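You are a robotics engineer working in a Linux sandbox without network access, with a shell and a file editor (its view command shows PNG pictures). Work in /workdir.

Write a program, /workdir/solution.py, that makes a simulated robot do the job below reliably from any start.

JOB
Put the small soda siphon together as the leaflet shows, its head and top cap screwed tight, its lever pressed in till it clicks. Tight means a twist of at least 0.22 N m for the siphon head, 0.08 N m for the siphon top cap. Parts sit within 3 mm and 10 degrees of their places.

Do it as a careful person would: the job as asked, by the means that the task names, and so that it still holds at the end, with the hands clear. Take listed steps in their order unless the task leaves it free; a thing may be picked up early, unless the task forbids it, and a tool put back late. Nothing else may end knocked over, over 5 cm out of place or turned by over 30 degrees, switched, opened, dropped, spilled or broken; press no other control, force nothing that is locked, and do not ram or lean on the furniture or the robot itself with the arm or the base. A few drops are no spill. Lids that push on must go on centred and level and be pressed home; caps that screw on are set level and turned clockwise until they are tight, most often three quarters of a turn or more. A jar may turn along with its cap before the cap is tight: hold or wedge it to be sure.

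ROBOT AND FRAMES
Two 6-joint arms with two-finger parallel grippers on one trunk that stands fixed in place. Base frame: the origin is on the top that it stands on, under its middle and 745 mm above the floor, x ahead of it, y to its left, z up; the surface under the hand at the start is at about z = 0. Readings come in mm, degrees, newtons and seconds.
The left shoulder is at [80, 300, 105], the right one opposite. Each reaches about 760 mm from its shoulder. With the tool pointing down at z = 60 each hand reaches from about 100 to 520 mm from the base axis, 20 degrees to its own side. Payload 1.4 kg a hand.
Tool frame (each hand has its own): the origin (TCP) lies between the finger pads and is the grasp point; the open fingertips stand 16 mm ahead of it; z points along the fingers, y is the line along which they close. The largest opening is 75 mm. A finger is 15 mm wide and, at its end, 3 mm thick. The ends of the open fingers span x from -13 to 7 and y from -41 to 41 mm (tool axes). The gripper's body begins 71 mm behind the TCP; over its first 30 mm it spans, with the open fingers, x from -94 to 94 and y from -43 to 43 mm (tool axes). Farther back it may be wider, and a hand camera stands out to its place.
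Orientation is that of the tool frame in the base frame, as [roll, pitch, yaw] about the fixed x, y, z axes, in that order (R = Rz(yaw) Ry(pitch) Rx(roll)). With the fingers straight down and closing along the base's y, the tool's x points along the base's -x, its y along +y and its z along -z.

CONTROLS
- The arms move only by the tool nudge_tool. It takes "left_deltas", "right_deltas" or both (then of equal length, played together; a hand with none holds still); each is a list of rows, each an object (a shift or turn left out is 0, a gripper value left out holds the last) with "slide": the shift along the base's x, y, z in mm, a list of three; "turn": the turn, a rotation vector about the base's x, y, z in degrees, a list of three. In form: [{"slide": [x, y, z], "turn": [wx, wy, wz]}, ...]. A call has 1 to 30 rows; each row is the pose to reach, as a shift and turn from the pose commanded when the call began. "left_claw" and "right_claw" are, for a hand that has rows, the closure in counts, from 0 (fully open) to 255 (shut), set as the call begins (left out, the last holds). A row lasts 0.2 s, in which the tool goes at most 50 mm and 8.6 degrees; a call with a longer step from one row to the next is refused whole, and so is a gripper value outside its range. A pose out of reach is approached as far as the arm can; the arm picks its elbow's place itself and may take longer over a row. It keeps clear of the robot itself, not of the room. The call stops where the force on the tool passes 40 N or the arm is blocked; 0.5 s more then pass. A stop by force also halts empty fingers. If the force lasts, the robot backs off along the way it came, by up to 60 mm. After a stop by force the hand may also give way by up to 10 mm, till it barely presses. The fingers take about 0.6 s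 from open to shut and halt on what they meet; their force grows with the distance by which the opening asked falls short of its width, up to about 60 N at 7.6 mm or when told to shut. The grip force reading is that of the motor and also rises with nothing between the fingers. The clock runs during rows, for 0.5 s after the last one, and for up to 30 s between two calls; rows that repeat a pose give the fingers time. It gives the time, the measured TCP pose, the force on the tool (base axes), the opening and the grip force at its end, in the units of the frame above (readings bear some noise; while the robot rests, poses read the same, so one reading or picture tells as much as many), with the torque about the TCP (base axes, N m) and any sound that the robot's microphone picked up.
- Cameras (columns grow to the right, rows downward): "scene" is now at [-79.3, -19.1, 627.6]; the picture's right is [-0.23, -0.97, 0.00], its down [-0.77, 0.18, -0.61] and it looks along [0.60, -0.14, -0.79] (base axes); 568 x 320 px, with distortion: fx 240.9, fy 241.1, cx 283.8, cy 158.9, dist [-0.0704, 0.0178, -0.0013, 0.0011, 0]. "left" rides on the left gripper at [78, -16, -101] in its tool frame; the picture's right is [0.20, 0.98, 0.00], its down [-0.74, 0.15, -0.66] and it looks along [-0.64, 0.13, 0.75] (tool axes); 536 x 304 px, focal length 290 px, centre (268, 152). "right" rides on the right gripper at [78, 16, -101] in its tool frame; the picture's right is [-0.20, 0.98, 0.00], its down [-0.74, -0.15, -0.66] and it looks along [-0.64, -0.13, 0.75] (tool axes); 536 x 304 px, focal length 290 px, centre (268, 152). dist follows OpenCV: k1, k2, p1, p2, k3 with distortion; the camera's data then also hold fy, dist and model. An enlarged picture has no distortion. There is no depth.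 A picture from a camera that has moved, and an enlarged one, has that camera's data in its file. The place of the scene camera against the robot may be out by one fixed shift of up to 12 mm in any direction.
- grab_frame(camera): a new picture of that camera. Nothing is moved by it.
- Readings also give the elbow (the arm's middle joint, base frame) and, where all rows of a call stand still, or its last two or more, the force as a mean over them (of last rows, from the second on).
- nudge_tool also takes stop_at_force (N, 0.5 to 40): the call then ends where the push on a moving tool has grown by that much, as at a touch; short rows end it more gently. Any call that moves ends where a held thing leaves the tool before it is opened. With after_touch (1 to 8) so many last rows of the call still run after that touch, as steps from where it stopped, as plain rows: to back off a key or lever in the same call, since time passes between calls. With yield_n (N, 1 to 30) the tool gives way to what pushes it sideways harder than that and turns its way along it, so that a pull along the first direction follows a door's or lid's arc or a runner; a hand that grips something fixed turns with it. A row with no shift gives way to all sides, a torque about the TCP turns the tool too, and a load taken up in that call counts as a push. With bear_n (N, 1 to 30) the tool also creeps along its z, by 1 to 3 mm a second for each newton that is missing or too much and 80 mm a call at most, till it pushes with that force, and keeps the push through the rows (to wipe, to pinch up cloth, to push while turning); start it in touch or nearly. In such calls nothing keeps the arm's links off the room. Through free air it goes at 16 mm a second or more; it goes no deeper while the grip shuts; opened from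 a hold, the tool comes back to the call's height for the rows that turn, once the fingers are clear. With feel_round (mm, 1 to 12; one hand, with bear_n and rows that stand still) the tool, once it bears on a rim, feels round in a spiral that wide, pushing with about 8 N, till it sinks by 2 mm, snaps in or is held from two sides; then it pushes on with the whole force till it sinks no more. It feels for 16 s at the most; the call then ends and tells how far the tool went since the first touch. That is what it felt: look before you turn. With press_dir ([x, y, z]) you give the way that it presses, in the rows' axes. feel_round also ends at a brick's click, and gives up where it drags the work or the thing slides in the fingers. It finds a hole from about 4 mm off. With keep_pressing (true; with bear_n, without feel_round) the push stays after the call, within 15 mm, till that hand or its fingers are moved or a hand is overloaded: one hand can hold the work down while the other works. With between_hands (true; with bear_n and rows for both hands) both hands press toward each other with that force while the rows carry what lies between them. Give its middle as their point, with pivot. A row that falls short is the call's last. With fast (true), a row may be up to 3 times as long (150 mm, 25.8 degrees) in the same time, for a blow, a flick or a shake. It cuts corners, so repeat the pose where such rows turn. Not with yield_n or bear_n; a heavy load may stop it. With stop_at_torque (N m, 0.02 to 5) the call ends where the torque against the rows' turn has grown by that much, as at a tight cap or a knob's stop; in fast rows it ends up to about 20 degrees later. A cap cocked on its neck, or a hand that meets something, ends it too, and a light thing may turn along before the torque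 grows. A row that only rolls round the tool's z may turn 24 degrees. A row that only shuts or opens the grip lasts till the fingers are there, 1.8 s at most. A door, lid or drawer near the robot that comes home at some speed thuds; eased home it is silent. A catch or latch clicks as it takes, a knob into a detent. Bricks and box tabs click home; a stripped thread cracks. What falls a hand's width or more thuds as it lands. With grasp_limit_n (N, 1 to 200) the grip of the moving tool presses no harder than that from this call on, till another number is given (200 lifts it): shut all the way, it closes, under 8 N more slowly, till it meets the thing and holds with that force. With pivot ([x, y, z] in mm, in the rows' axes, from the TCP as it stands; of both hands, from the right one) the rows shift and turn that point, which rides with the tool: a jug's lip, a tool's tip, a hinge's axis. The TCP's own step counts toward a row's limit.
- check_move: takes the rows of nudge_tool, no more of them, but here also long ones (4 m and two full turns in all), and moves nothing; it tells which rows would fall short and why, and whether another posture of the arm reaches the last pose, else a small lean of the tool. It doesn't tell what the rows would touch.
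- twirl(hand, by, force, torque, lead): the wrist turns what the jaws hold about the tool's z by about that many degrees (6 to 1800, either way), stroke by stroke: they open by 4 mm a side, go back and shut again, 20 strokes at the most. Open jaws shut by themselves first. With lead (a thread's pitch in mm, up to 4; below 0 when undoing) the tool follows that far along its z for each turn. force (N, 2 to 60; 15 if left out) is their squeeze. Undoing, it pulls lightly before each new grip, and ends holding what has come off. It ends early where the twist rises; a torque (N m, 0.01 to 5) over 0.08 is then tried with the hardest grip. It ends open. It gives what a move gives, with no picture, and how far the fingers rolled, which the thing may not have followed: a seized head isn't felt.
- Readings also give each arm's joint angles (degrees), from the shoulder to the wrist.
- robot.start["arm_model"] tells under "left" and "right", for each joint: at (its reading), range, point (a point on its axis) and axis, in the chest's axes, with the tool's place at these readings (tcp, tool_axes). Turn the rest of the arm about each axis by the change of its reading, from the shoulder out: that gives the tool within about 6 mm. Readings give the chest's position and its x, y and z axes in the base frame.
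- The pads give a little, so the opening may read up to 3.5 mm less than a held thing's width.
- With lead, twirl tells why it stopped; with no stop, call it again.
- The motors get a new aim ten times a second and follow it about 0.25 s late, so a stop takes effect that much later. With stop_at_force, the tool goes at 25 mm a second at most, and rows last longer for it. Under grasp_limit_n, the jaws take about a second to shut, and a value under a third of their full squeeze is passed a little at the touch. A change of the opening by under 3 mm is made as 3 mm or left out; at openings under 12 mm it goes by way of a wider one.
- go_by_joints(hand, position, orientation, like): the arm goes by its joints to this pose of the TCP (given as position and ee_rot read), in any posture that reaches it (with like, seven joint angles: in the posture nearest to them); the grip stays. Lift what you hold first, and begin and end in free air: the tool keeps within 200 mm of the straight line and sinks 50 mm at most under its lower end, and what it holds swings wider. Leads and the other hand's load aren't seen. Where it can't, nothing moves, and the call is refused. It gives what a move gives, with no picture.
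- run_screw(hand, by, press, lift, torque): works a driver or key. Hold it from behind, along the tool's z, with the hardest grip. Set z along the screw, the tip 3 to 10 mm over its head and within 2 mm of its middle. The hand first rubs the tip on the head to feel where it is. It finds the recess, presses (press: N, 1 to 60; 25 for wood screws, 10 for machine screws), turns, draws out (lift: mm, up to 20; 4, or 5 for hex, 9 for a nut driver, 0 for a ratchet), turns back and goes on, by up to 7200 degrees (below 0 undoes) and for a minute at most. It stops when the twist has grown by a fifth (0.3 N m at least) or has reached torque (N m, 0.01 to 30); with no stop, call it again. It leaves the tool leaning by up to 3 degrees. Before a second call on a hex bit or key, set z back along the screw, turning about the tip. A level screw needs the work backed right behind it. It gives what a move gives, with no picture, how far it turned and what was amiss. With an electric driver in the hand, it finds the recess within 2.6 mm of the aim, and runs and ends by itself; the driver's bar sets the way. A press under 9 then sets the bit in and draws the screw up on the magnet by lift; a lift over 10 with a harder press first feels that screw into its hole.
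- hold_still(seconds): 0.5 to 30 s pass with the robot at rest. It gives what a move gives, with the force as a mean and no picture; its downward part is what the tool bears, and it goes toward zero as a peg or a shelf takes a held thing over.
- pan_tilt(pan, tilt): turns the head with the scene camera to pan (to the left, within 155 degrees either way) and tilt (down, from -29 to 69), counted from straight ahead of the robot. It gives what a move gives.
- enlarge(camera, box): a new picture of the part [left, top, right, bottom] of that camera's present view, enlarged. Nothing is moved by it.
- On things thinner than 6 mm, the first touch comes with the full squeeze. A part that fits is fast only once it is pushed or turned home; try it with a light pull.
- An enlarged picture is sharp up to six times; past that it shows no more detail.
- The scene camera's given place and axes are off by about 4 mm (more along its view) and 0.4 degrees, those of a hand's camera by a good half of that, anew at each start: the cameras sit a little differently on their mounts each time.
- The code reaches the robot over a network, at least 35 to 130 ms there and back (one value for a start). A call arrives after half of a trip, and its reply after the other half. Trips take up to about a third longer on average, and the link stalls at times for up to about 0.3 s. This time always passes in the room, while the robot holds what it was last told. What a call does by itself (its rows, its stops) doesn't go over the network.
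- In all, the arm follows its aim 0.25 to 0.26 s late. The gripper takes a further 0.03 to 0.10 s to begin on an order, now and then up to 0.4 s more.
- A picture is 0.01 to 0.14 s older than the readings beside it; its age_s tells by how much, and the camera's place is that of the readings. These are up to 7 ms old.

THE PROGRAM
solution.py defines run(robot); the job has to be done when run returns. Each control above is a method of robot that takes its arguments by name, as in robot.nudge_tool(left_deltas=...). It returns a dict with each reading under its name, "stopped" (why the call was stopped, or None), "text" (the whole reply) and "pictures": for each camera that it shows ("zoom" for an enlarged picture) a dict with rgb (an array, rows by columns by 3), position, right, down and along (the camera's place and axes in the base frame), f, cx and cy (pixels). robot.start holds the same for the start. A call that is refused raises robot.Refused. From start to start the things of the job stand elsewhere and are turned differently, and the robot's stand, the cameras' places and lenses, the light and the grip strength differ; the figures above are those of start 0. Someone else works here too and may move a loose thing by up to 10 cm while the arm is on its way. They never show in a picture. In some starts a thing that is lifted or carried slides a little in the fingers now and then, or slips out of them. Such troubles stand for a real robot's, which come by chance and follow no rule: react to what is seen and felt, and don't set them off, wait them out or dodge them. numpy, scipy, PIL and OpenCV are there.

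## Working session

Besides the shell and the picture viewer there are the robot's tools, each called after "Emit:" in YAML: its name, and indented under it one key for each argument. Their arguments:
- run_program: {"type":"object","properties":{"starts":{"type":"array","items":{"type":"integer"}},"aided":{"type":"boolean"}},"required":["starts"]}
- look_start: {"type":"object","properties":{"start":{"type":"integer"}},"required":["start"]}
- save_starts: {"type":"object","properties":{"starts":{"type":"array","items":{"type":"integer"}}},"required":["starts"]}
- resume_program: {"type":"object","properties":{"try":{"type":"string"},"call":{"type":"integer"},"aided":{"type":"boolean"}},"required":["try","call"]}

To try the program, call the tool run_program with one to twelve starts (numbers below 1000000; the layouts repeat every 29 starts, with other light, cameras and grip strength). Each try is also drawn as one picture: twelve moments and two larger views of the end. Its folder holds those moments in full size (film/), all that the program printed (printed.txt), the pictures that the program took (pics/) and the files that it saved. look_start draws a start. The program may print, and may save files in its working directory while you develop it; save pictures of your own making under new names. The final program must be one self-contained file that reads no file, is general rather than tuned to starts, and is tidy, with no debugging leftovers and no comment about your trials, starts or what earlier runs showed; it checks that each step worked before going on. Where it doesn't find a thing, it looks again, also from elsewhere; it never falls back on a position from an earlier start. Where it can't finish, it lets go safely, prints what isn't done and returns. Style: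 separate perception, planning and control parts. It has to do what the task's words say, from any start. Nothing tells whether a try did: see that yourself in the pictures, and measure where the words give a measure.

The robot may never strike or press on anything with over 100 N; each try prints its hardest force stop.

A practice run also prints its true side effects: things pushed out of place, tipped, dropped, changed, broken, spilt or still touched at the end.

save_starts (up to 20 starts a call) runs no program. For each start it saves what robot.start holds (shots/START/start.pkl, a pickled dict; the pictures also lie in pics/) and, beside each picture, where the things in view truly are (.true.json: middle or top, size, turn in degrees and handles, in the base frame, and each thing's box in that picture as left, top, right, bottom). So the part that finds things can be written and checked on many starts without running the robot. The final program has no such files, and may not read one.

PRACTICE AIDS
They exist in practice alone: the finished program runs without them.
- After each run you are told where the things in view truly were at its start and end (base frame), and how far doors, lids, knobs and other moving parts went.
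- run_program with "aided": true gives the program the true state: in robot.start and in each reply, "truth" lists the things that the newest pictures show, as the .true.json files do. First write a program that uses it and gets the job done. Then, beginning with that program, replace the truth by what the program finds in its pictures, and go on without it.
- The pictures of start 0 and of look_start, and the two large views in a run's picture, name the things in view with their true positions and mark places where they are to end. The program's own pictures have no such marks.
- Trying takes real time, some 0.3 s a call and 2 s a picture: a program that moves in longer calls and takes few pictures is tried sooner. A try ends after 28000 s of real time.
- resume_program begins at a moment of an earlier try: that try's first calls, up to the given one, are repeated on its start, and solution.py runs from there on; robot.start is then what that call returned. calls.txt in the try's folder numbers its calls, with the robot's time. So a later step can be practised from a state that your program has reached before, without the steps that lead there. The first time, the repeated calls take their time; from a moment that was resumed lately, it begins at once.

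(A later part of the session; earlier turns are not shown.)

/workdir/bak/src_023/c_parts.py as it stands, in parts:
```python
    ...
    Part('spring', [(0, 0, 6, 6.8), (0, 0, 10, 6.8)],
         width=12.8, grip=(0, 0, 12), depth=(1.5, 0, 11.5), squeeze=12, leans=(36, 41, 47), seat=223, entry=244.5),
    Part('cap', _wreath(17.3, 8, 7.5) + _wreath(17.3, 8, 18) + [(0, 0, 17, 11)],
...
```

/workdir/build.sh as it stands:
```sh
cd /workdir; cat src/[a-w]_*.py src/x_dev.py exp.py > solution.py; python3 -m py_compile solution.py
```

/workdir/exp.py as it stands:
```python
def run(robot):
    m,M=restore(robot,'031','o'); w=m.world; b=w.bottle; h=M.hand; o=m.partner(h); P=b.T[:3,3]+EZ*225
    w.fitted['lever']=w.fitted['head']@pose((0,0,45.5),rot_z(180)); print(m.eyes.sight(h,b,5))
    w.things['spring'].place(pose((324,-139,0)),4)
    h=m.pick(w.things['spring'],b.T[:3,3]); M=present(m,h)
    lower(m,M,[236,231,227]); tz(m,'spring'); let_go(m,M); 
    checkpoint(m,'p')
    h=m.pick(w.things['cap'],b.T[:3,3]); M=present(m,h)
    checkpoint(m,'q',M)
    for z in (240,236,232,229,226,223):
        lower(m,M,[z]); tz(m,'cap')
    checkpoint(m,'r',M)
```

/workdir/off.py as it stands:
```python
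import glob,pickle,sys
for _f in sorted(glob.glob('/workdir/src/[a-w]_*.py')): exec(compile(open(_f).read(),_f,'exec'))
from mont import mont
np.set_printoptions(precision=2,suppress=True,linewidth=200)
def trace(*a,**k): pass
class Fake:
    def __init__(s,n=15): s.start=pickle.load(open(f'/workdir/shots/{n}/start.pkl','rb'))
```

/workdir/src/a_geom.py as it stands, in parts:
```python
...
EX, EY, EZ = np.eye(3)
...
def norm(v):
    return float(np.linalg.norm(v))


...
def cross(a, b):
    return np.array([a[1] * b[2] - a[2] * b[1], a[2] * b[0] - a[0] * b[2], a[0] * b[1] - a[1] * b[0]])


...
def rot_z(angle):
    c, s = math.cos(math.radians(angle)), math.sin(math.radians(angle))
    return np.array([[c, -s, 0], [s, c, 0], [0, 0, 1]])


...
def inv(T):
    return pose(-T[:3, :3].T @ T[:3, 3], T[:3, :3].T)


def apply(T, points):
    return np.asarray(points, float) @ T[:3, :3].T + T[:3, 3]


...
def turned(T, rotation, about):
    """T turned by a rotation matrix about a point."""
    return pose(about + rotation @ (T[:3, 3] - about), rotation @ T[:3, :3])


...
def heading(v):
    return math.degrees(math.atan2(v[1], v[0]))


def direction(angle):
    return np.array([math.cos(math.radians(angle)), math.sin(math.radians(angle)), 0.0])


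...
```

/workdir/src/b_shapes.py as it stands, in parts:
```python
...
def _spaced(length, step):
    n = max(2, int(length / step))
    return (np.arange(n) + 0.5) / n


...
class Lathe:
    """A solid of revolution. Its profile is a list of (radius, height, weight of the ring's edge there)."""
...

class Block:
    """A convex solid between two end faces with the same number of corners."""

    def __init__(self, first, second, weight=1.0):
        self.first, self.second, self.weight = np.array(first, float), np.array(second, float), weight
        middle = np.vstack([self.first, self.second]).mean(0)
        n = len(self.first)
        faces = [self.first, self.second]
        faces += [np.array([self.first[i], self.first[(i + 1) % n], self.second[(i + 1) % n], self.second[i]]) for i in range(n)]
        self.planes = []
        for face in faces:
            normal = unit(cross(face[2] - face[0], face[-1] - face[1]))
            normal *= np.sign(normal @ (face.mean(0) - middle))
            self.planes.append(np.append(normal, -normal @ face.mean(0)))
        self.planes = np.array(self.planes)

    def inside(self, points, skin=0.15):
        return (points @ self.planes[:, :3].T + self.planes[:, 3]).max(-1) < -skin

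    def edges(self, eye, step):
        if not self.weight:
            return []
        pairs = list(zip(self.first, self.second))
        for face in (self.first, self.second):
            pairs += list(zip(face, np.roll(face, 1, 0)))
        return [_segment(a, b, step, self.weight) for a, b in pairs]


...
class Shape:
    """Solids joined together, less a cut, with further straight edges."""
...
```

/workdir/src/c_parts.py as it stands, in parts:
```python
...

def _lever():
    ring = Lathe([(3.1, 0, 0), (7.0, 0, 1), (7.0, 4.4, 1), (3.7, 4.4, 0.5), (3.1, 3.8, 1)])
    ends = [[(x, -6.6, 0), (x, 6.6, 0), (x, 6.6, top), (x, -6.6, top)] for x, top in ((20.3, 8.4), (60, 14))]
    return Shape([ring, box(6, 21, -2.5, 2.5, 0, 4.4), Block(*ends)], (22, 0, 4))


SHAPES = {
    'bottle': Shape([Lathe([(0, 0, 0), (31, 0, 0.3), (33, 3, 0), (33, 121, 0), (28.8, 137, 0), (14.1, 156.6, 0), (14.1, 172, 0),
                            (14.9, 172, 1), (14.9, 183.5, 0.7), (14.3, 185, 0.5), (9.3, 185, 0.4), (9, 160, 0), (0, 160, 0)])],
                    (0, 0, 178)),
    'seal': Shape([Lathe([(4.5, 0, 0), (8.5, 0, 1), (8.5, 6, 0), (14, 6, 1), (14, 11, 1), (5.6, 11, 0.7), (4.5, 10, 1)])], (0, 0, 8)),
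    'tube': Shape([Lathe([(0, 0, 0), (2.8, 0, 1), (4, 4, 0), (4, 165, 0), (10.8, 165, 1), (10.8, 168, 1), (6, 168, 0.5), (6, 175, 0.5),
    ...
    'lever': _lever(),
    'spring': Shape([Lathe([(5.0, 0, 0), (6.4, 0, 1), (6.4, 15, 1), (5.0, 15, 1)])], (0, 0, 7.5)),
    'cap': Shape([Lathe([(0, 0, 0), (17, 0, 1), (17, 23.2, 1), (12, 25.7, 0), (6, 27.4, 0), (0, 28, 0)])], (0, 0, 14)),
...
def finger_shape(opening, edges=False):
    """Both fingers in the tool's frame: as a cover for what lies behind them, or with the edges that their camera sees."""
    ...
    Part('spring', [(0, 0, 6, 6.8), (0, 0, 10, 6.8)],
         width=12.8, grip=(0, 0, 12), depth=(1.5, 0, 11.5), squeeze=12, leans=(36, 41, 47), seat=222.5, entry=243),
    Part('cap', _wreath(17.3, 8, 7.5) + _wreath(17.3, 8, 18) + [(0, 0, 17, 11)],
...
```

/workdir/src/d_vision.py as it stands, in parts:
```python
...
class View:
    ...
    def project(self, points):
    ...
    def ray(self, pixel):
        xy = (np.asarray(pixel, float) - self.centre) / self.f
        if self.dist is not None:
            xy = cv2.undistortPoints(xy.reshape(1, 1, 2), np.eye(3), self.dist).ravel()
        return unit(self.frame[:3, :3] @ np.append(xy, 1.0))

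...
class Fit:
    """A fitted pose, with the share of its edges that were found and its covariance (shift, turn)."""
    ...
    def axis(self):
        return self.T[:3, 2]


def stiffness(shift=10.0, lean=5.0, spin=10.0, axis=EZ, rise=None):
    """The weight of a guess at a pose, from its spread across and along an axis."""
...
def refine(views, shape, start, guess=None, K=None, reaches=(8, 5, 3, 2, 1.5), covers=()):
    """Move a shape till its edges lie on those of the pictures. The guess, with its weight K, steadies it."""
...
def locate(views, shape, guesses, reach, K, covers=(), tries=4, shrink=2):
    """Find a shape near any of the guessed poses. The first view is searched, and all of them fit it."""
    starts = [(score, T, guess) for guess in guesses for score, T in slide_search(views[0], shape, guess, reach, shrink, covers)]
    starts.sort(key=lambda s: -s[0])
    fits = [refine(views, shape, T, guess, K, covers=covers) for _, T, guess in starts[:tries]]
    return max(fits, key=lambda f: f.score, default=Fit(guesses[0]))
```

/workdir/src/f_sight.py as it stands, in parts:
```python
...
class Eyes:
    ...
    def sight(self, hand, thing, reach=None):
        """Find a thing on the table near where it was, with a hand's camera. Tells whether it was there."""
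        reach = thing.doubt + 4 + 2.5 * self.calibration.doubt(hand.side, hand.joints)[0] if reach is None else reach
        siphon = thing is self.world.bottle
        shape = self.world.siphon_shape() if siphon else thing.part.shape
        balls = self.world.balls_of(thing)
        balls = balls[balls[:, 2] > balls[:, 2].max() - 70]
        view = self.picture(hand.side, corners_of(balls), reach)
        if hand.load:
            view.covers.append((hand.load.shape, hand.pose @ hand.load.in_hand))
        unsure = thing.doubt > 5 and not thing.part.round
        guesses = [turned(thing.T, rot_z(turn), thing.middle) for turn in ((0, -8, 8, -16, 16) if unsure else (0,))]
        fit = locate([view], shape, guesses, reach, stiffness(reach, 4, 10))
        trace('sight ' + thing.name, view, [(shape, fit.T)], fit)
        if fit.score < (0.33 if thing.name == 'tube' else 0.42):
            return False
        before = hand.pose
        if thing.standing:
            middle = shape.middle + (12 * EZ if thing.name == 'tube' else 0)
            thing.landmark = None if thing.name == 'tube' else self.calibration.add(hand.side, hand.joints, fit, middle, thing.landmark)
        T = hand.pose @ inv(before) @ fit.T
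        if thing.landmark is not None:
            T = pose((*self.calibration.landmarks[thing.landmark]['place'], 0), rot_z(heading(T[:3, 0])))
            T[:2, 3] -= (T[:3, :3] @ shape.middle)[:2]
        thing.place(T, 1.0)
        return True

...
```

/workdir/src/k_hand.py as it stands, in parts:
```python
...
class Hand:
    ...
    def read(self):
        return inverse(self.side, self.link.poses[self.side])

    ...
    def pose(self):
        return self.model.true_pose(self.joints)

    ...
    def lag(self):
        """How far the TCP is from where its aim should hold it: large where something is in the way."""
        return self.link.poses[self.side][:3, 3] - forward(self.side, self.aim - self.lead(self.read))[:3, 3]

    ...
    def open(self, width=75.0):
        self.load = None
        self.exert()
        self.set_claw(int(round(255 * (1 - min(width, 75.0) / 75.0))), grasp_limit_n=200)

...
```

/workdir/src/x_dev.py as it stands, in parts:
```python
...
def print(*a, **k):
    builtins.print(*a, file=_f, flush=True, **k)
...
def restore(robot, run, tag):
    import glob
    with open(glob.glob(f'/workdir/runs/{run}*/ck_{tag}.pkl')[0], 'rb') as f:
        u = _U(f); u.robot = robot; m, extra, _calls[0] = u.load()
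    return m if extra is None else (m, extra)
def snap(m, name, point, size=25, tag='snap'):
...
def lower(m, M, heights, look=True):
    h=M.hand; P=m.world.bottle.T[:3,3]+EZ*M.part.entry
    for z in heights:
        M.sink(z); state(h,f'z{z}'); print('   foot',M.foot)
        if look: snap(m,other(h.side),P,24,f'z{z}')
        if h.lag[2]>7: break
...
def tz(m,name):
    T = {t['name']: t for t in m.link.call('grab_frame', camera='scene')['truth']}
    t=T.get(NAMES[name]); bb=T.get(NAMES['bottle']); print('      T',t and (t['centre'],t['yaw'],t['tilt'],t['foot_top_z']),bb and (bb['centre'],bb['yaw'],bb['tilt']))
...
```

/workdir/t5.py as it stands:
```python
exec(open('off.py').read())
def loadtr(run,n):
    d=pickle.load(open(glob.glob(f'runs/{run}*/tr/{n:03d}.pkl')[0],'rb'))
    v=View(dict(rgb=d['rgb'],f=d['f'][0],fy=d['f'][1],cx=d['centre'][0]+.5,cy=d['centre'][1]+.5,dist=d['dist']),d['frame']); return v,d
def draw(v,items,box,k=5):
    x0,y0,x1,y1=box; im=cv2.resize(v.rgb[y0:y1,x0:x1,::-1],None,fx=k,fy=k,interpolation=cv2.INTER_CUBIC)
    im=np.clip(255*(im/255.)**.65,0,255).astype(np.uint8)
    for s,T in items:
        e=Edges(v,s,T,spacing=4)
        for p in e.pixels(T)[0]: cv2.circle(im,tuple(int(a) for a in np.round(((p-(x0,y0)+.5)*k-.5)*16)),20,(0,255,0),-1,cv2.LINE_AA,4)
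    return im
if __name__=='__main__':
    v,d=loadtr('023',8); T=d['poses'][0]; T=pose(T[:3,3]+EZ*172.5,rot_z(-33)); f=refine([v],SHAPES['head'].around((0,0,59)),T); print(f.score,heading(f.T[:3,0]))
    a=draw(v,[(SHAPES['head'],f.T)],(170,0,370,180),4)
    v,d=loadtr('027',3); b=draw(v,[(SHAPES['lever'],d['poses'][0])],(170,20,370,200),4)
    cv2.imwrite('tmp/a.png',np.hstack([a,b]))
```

View /workdir/tmp/a.png

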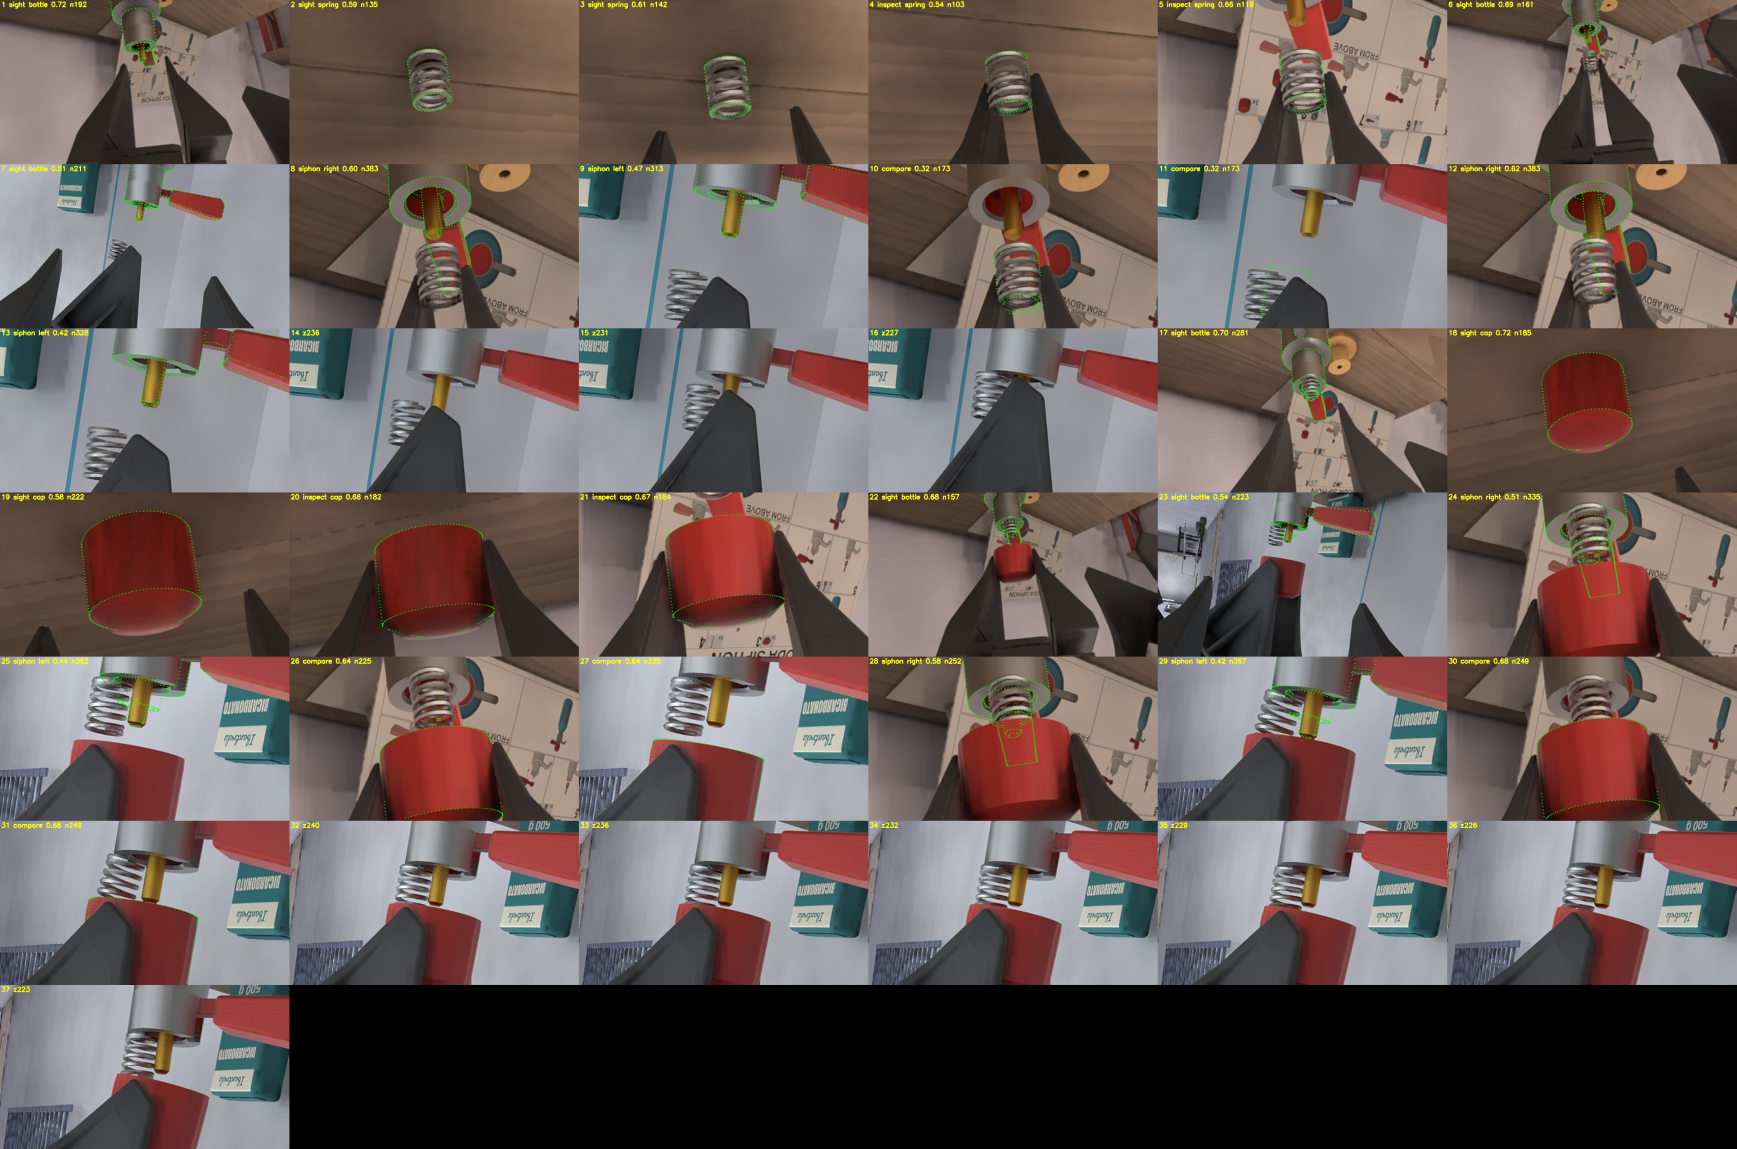

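```bash
cd /workdir && cat > t6.py <<'E'
from t5 import *
ims=[]
for n,box in ((3,(215,85,325,215)),(13,(130,170,240,300)),(25,(120,20,250,150)),(8,(215,130,335,280))):
    v,d=loadtr('032',n); im=draw(v,[],box,4); ims.append(cv2.resize(im,None,fx=520/im.shape[0],fy=520/im.shape[0]))
cv2.imwrite('tmp/a.png',np.hstack([i[:520] for i in ims]))
E
python3 t6.py
```

```text
(no output)
```

View /workdir/tmp/a.png

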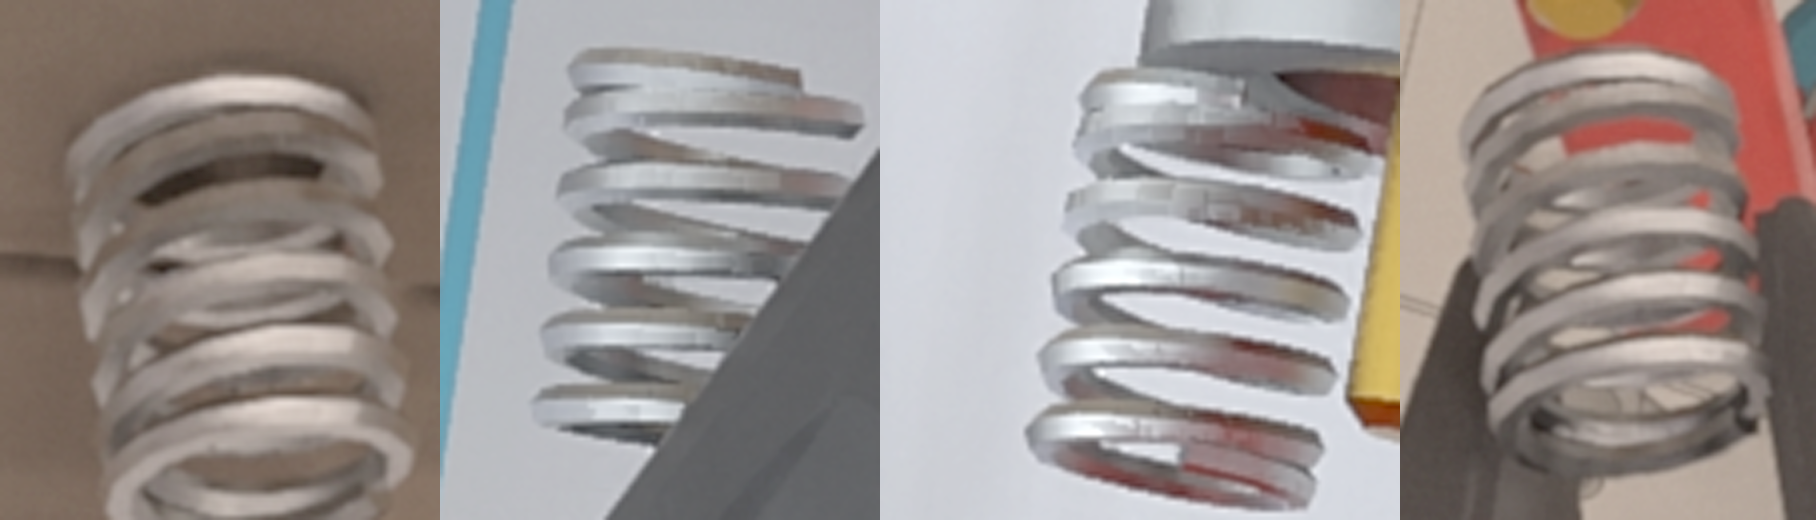

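```bash
cd /workdir && python3 - <<'E'
s=open('src/b_shapes.py').read()
s=s.replace('''class Block:''','''class Coil:
    """A wire wound about the z axis. Its course is a list of (turns, height)."""

    def __init__(self, radius, wire, course):
        self.radius, self.wire, self.course = radius, wire, np.array(course, float)

    def _centre(self, turns):
        angle = 2 * np.pi * turns
        return np.stack([self.radius * np.cos(angle), self.radius * np.sin(angle), np.interp(turns, *self.course.T)], -1)

    def inside(self, points):
        turns = (np.arctan2(points[..., 1], points[..., 0]) / (2 * np.pi) % 1)[..., None] + np.arange(math.ceil(self.course[-1, 0]))
        up = np.abs(np.interp(turns, *self.course.T, right=1e3) - points[..., 2:]).min(-1)
        return np.hypot(up, np.hypot(points[..., 0], points[..., 1]) - self.radius) < self.wire - 0.1

    def edges(self, eye, step):
        turns = _spaced(2 * np.pi * self.radius * self.course[-1, 0], step) * self.course[-1, 0]
        centres = self._centre(turns)
        tangents = (self._centre(turns + 1e-4) - centres) / (2e-4 * np.pi * self.radius)
        out = np.cross(tangents, eye - centres)
        out *= self.wire / np.linalg.norm(out, axis=1)[:, None]
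        return [(centres + sign * out, tangents, np.ones(len(turns))) for sign in (-1, 1)]


class Block:''')
open('src/b_shapes.py','w').write(s)
E
cat > t7.py <<'E'
from t5 import *
import sys
def spring(p): 
    r,w,N,e,ze=p
    return Shape([Coil(r,w,[(0,w),(e,w+ze),(N-e,15-w-ze),(N,15-w)])],(0,0,7.5))
data=[]
for n,px in ((2,None),(3,None),(4,None),(5,None),(13,(185,232)),(25,(183,90))):
    v,d=loadtr('032',n); T=d['poses'][0]
    if px:
        mid=v.eye+v.ray(px)*norm(np.array([296,-26,240])-v.eye); T=pose(mid-7.5*EZ)
    else:
        mid=apply(T,(0,0,7.5)); T=pose(v.eye+(mid-v.eye)*.93-7.5*EZ)
    if n in(4,5,13): v.covers=[(finger_shape(11),c) for c in d['covers']][-1:]
    data.append([v,T])
def best(S,v,T):
    G=[turned(T,rot_z(a),T[:3,3]) for a in range(0,360,30)]
    return locate([v],S,G,3,stiffness(8,4,20),tries=8)
for p in ([5.6,.8,5.5,.5,.3],[5.6,.8,5.5,1,1.6],[5.6,.8,5,.5,.3],[5.6,.8,6,1,1.6],[5.6,.8,5.5,.75,.9]):
    S=spring(p); F=[best(S,v,T) for v,T in data]; print(p,np.round([f.score for f in F],2))
    if '_b' not in globals() or sum(f.score for f in F)>_b: _b=sum(f.score for f in F); P=np.array(p); FF=F
def ev(p,F): S=spring(p); G=[refine([v],S,f.T,K=stiffness(8,4,20),reaches=(3,2,1.5)) for (v,_),f in zip(data,F)]; return sum(g.score for g in G),G
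_b,FF=ev(P,FF)
for it in range(3):
    for k,st in enumerate((.1,.05,.12,.15,.25)):
        for s in (1,-1):
            q=P.copy(); q[k]+=s*st; sc,G=ev(q,FF)
            if sc>_b+.003: _b,P,FF=sc,q,G; break
    print(P,_b)
for f in FF: print(round(f.score,2),f.position,np.degrees(f.axis[:2]),heading(f.T[:3,0]))
ims=[]
for (v,_),f in zip(data,FF):
    c=v.project(apply(f.T,(0,0,7.5))).astype(int); y0=min(max(c[1]-75,0),154); ims.append(draw(v,[(spring(P),f.T)],(c[0]-60,y0,c[0]+60,y0+150),3))
cv2.imwrite('tmp/a.png',np.hstack(ims[1:]))
E
time python3 t7.py
```

```text
[5.6, 0.8, 5.5, 0.5, 0.3] [0.5  0.46 0.45 0.51 0.62 0.62]
[5.6, 0.8, 5.5, 1, 1.6] [0.48 0.47 0.49 0.49 0.64 0.61]
[5.6, 0.8, 5, 0.5, 0.3] [0.48 0.55 0.48 0.55 0.72 0.66]
[5.6, 0.8, 6, 1, 1.6] [0.43 0.42 0.42 0.48 0.57 0.47]
[5.6, 0.8, 5.5, 0.75, 0.9] [0.49 0.47 0.49 0.52 0.66 0.63]
[5.7  0.8  5.12 0.5  0.3 ] 3.5635580504442155
[5.8  0.8  5.12 0.5  0.3 ] 3.5764679842812916
[5.7  0.8  5.12 0.5  0.3 ] 3.585414998826217
0.47 [ 324.18 -141.86    0.81] [-2.1   1.06] -67.52650903699704
0.58 [ 333.15 -136.83   -3.73] [1.39 0.53] -38.37743154898107
0.5 [ 326.67 -141.23   20.23] [-1.67  1.43] 78.22666743093139
0.61 [300.58 -23.76 258.79] [-3.08 -3.84] -12.243950565591893
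0.74 [305.33 -37.03 250.8 ] [0.91 3.28] 178.8894155876148
0.69 [295.07 -37.44 230.15] [-0.02  0.19] -22.798642128999205
real	0m27.935s
user	0m26.932s
sys	0m1.168s
```

View /workdir/tmp/a.png

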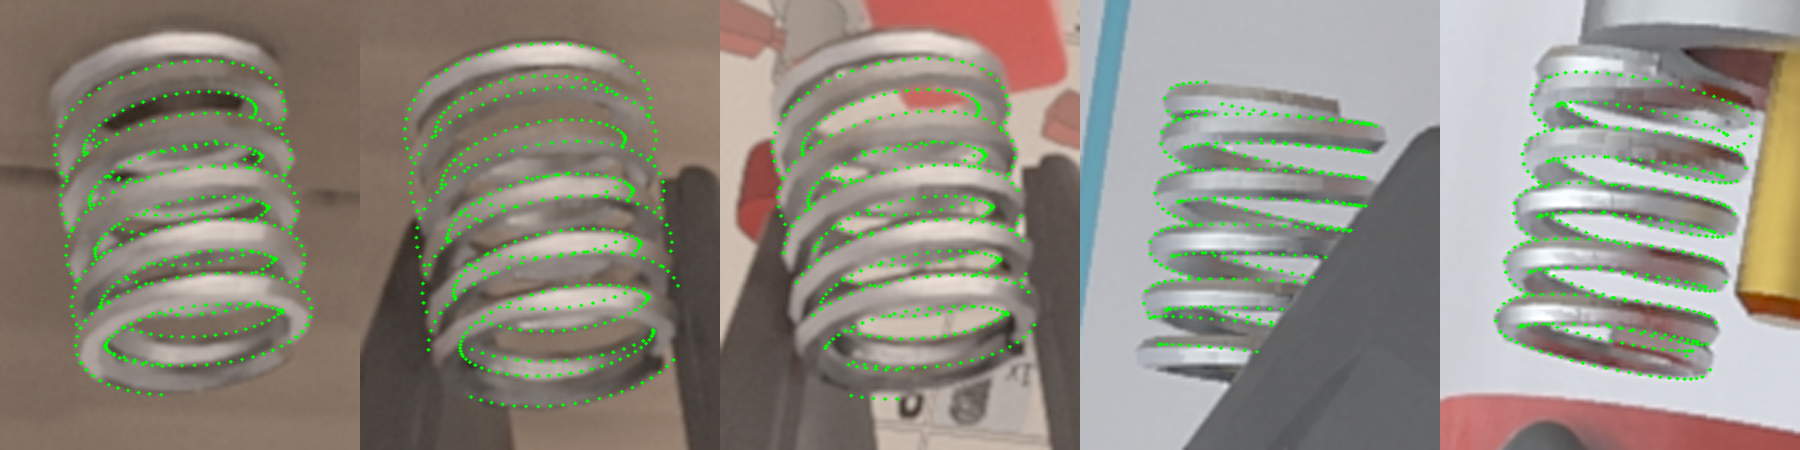

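```bash
cd /workdir && sed -i 's/for p in (\[5.6.*/for p in ([4.95,.68,6,.5,.3],[4.95,.68,6,.75,.8],[4.95,.68,6,1,1.4],[4.95,.68,6.25,1,1.3],[4.95,.68,5.75,.5,.3],[5.1,.7,6,.7,.5]):/; s/(mid-v.eye)\*.93/(mid-v.eye)*.92/' t7.py && python3 t7.py
```

```text
[4.95, 0.68, 6, 0.5, 0.3] [0.46 0.47 0.4  0.48 0.48 0.55]
[4.95, 0.68, 6, 0.75, 0.8] [0.52 0.46 0.42 0.51 0.52 0.55]
[4.95, 0.68, 6, 1, 1.4] [0.48 0.44 0.42 0.54 0.53 0.54]
[4.95, 0.68, 6.25, 1, 1.3] [0.44 0.46 0.43 0.45 0.47 0.51]
[4.95, 0.68, 5.75, 0.5, 0.3] [0.5  0.52 0.42 0.52 0.58 0.65]
[5.1, 0.7, 6, 0.7, 0.5] [0.52 0.5  0.51 0.53 0.59 0.69]
[5.1  0.7  5.88 0.7  0.5 ] 3.372522596240458
[5.2  0.7  5.88 0.7  0.25] 3.438559221417419
[5.3  0.75 5.88 0.7  0.25] 3.5914718650482707
0.52 [ 320.37 -143.5     1.77] [2.2  2.78] 76.07720025817177
0.58 [ 324.47 -140.56    0.48] [1.92 0.48] 117.96357460511383
0.52 [ 322.88 -142.49   21.47] [0.89 1.56] 40.01720105404327
0.52 [296.32 -27.97 259.64] [-0.21 -0.08] 127.84768305604031
0.74 [292.21 -24.76 252.31] [1.   2.92] 116.294443588134
0.72 [290.07 -21.52 232.02] [-0.05  0.31] 128.47409680891263
```

View /workdir/tmp/a.png

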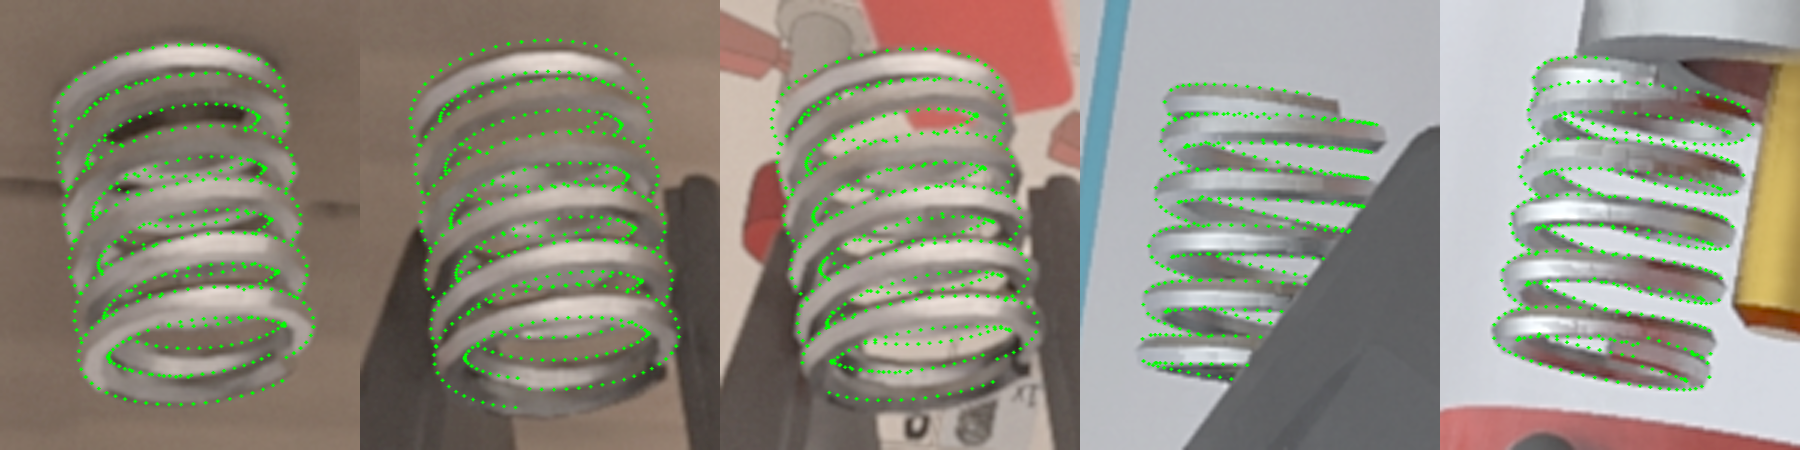

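```bash
cd /workdir && cat > t8.py <<'E'
from t5 import *
def lever(p):
    r,h,n,x0,w0,w1,t0,t1,x1,b=p
    ring = Lathe([(3.1, 0, 0), (r, 0, 1), (r, h, 1), (3.7, h, 0.5), (3.1, h-.6, 1)])
    ends = [[(x, -w, b), (x, w, b), (x, w, top), (x, -w, top)] for x,w, top in ((x0,w0, t0), (x1,w1, t1))]
    return Shape([ring, box(6, 21, -n, n, 0, h), Block(*ends)], (22, 0, 4))
data=[]
def two(run,a,b):
    vs=[]
    for n in (a,b):
        v,d=loadtr(run,n); v.covers=[(finger_shape(12.9),c) for c in d['covers'][:-1] if norm(c[:3,3]-d['poses'][0][:3,3])<50]; vs.append(v)
    data.append([vs,d['poses'][0],stiffness(3,3,3)])
two('030',3,4); two('030',7,8)
for run,n in (('026',2),('026',3),('027',2),('027',3)):
    v,d=loadtr(run,n); data.append([[v],d['poses'][0],stiffness(2,3,3)])
v,d=loadtr('032',7); data.append([[v],d['poses'][0]@pose(rotation=rot_z(heading(inv(d['poses'][0])[:3,:3]@direction(50)))) @pose((0,0,218)),stiffness(3,3,3)])
v,d=loadtr('031',9); v.covers=[(SHAPES['head'],pose((302,-20,172.5),rot_z(-133)))]
def ev(p,F): S=lever(p); G=[refine(vs,S,f.T,T,K,reaches=(4,3,2,1.5)) for (vs,T,K),f in zip(data,F)]; return sum(g.score for g in G),G
data=data[:-1]
P=np.array([7,4.4,2.5,20.3,6.6,6.6,8.4,14,60,0]); _b,FF=ev(P,[Fit(T) for _,T,_ in data]); print(_b)
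for it in range(4):
    for k,st in enumerate((.12,.12,.1,.25,.15,.2,.2,.4,.8,.15)):
        for s in (1,-1):
            q=P.copy(); q[k]+=s*st; sc,G=ev(q,FF)
            if sc>_b+.003: _b,P,FF=sc,q,G; break
    print(P,_b)
for f in FF: print(round(f.score,2),f.position,np.degrees(f.axis[:2]),heading(f.T[:3,0]))
cv2.imwrite('tmp/a.png',np.vstack([np.hstack([draw(data[0][0][1],[(lever(P),FF[0].T)],(200,130,536,304),3),draw(data[0][0][0],[(lever(P),FF[0].T)],(170,130,370,304),3)]),np.hstack([draw(data[3][0][0],[(lever(P),FF[3].T)],(150,30,418,280),3),draw(data[2][0][0],[(lever(P),FF[2].T)],(150,0,418,250),3)])]))
E
python3 t8.py
```

```text
3.2602156807906084
[ 7.12  4.52  2.5  20.3   6.6   6.8   8.6  13.6  59.2   0.15] 3.422056641318866
[ 7.    4.64  2.4  20.55  6.6   6.6   8.6  13.2  59.2   0.3 ] 3.6100663617573296
[ 6.88  4.76  2.4  20.3   6.6   6.6   8.8  13.2  58.4   0.3 ] 3.7989273861462074
[ 6.88  4.88  2.4  20.3   6.6   6.6   9.   13.2  57.6   0.15] 3.8991147577887135
0.57 [302.78 -20.2  246.29] [1.52 1.73] 49.391931784519265
0.54 [303.2  -20.41 247.69] [0.76 0.49] 49.13155084227339
0.62 [ 327.05 -104.88   -0.12] [-4.44  5.15] 27.34146830601857
0.7 [ 324.14 -105.72    1.23] [-0.69  0.2 ] 28.21991680829772
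0.75 [ 323.68 -106.13    2.  ] [-0.62  0.42] 28.33731265642468
0.72 [ 324.76 -107.2     1.78] [-0.54 -0.05] 28.05054703738765
```

View /workdir/tmp/a.png

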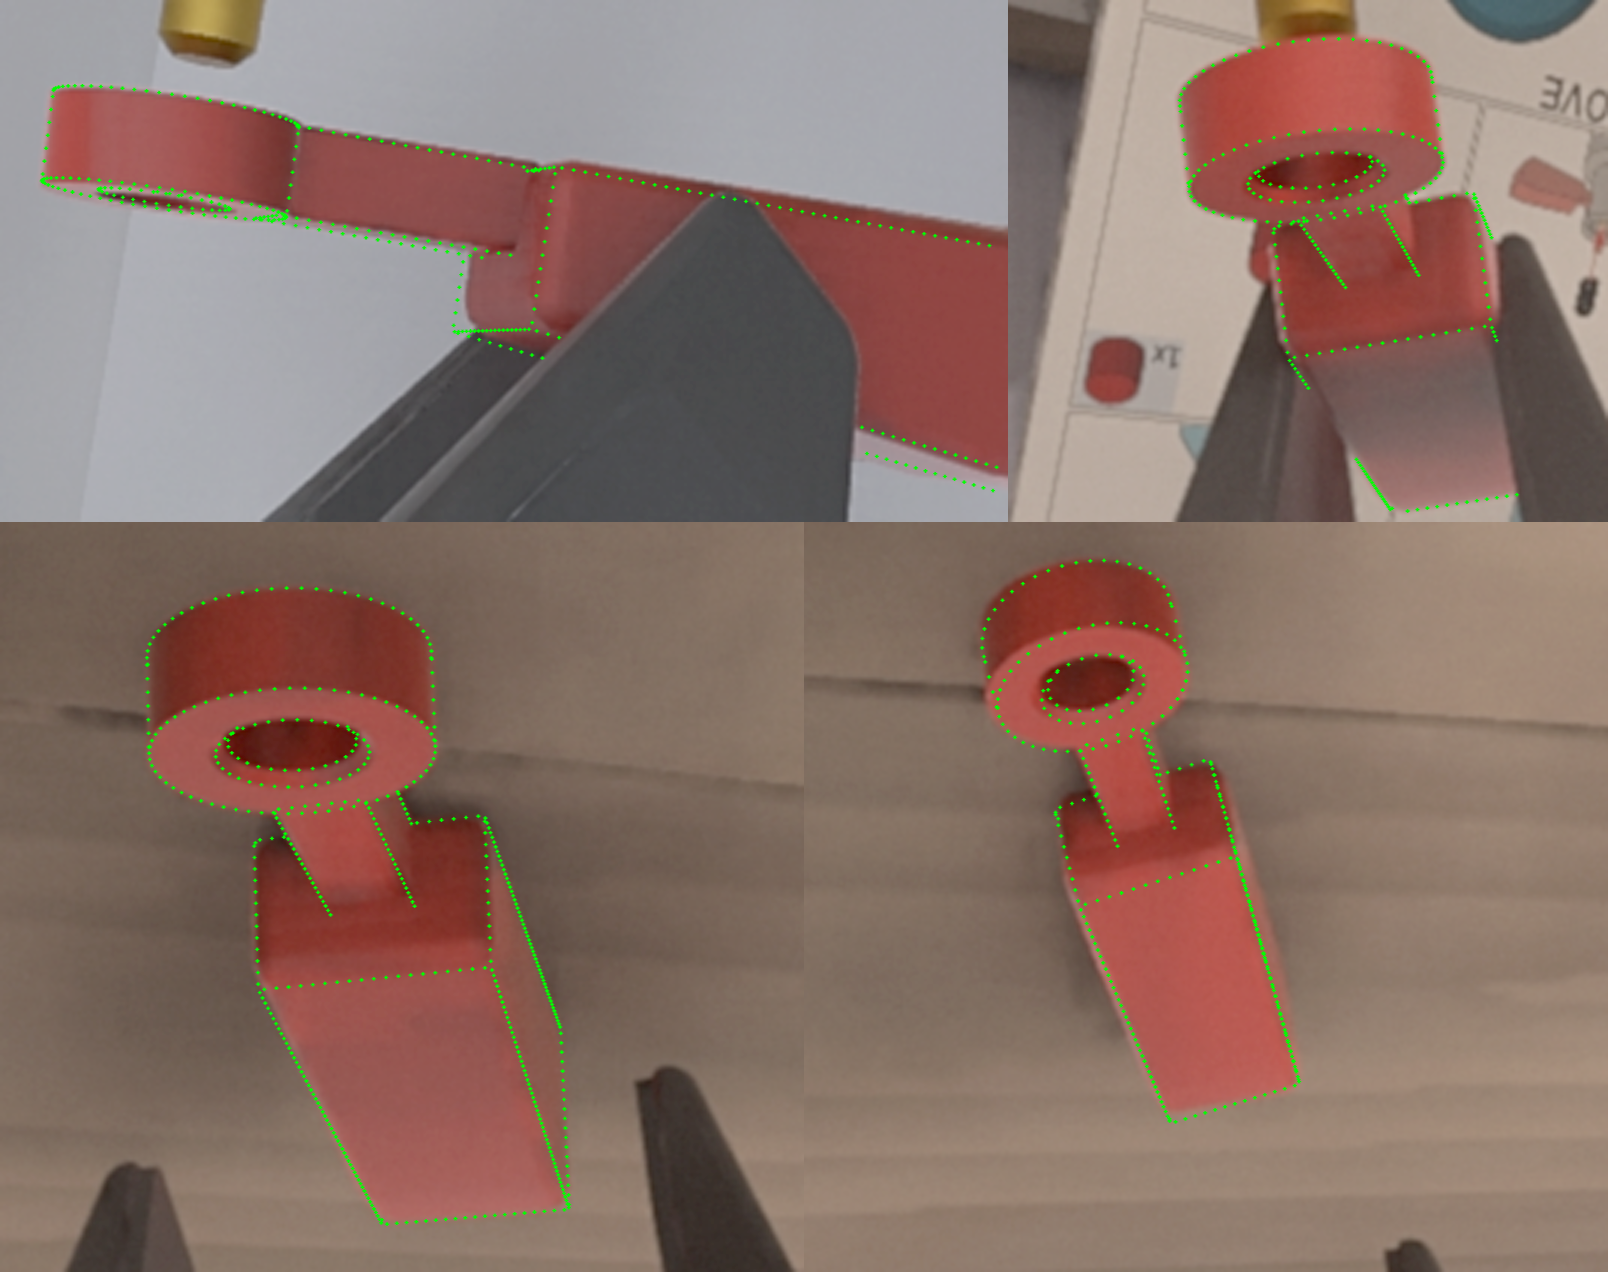

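```bash
cd /workdir && python3 - <<'E'
s=open('src/c_parts.py').read()
i=s.index("def _lever"); j=s.index("SHAPES = {")
s=s[:i]+'''def _lever():
    ring = Lathe([(3.1, 0, 0), (7, 0, 1), (7, 5, 1), (3.7, 5, 0.5), (3.1, 4.4, 1)])
    ends = [[(x, -6.7, 0.1), (x, 6.7, 0.1), (x, 6.7, top), (x, -6.7, top)] for x, top in ((20.7, 9.1), (58.8, 13.4))]
    return Shape([ring, box(6, 21, -2.45, 2.45, 0, 5), Block(*ends, 0.6)], (22, 0, 4))


'''+s[j:]
s=s.replace("Shape([Lathe([(5.0, 0, 0), (6.4, 0, 1), (6.4, 15, 1), (5.0, 15, 1)])], (0, 0, 7.5))","Shape([Coil(5.3, 0.75, [(0, 0.75), (0.75, 1.05), (5.2, 13.95), (5.95, 14.25)])], (0, 0, 7.5))")
s=s.replace("width=12.8, grip=(0, 0, 12)","width=12, grip=(0, 0, 12)").replace("seat=222.5","seat=223")
open('src/c_parts.py','w').write(s)
s=open('src/f_sight.py').read()
s=s.replace("""        guesses = [turned(thing.T, rot_z(turn), thing.middle) for turn in ((0, -8, 8, -16, 16) if unsure else (0,))]
        fit = locate([view], shape, guesses, reach, stiffness(reach, 4, 10))""","""        turns = range(0, 360, 30) if thing.name == 'spring' else (0, -8, 8, -16, 16) if unsure else (0,)
        guesses = [turned(thing.T, rot_z(turn), thing.middle) for turn in turns]
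        fit = locate([view], shape, guesses, reach, stiffness(reach, 4, 20), tries=8 if thing.name == 'spring' else 4)""")
s=s.replace("None if thing.name == 'tube' else self","None if thing.name in ('tube', 'spring') else self")
open('src/f_sight.py','w').write(s)
s=open('src/x_dev.py').read()
s=s.replace("""    return m if extra is None else (m, extra)""","""    for th in m.world.things.values():
        if not isinstance(th.shape, Squashed): th.shape = th.part.shape
    return m if extra is None else (m, extra)""")
open('src/x_dev.py','w').write(s)
s=open('exp.py').read()
s=s.replace("lower(m,M,[z]); tz(m,'cap')","lower(m,M,[z]); tz(m,'cap')\n        if h.lag[2]>5: break")
open('exp.py','w').write(s)
E
sh build.sh
```

```text
(no output)
```

Emit:
resume_program:
  try: "031_start15"
  call: 596
  aided: true

```text
start 15: the program ran to its end; ended at 752 s after 103 calls; force stops 0; side effects: ss cap is still touched; picture: runs/033_start15/film.png
truly, at the start (base frame, mm): small siphon bottle middle [478.0, -17.0, 93.0], turned -20.0 degrees; neck seal middle [219.0, 100.0, 6.0], turned -179.0 degrees; dip tube middle [407.0, 160.0, 100.0], turned -113.0 degrees; valve plunger middle [174.0, -135.0, 19.0], turned 61.0 degrees; siphon head middle [132.0, 83.0, 15.0], turned 166.0 degrees; siphon lever middle [349.0, -91.0, 7.0], turned 28.0 degrees; siphon top cap middle [517.0, -291.0, 14.0], turned -64.0 degrees; tube stand middle [407.0, 160.0, 25.0], turned -113.0 degrees; siphon leaflet middle [599.0, 345.0, 133.0], turned -90.0 degrees; bicarbonate box middle [655.0, -570.0, 85.0], turned -100.0 degrees
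truly, at the end (base frame, mm): small siphon bottle middle [301.0, -21.0, 93.0], turned -116.0 degrees; valve plunger middle [301.0, -20.0, 224.0], turned -20.0 degrees; siphon head middle [288.0, -35.0, 202.0], turned 47.0 degrees; siphon lever middle [318.0, 0.0, 225.0], turned 49.0 degrees; siphon top cap middle [301.0, -21.0, 242.0], turned -23.0 degrees; tube stand middle [407.0, 160.0, 25.0], turned -113.0 degrees
```

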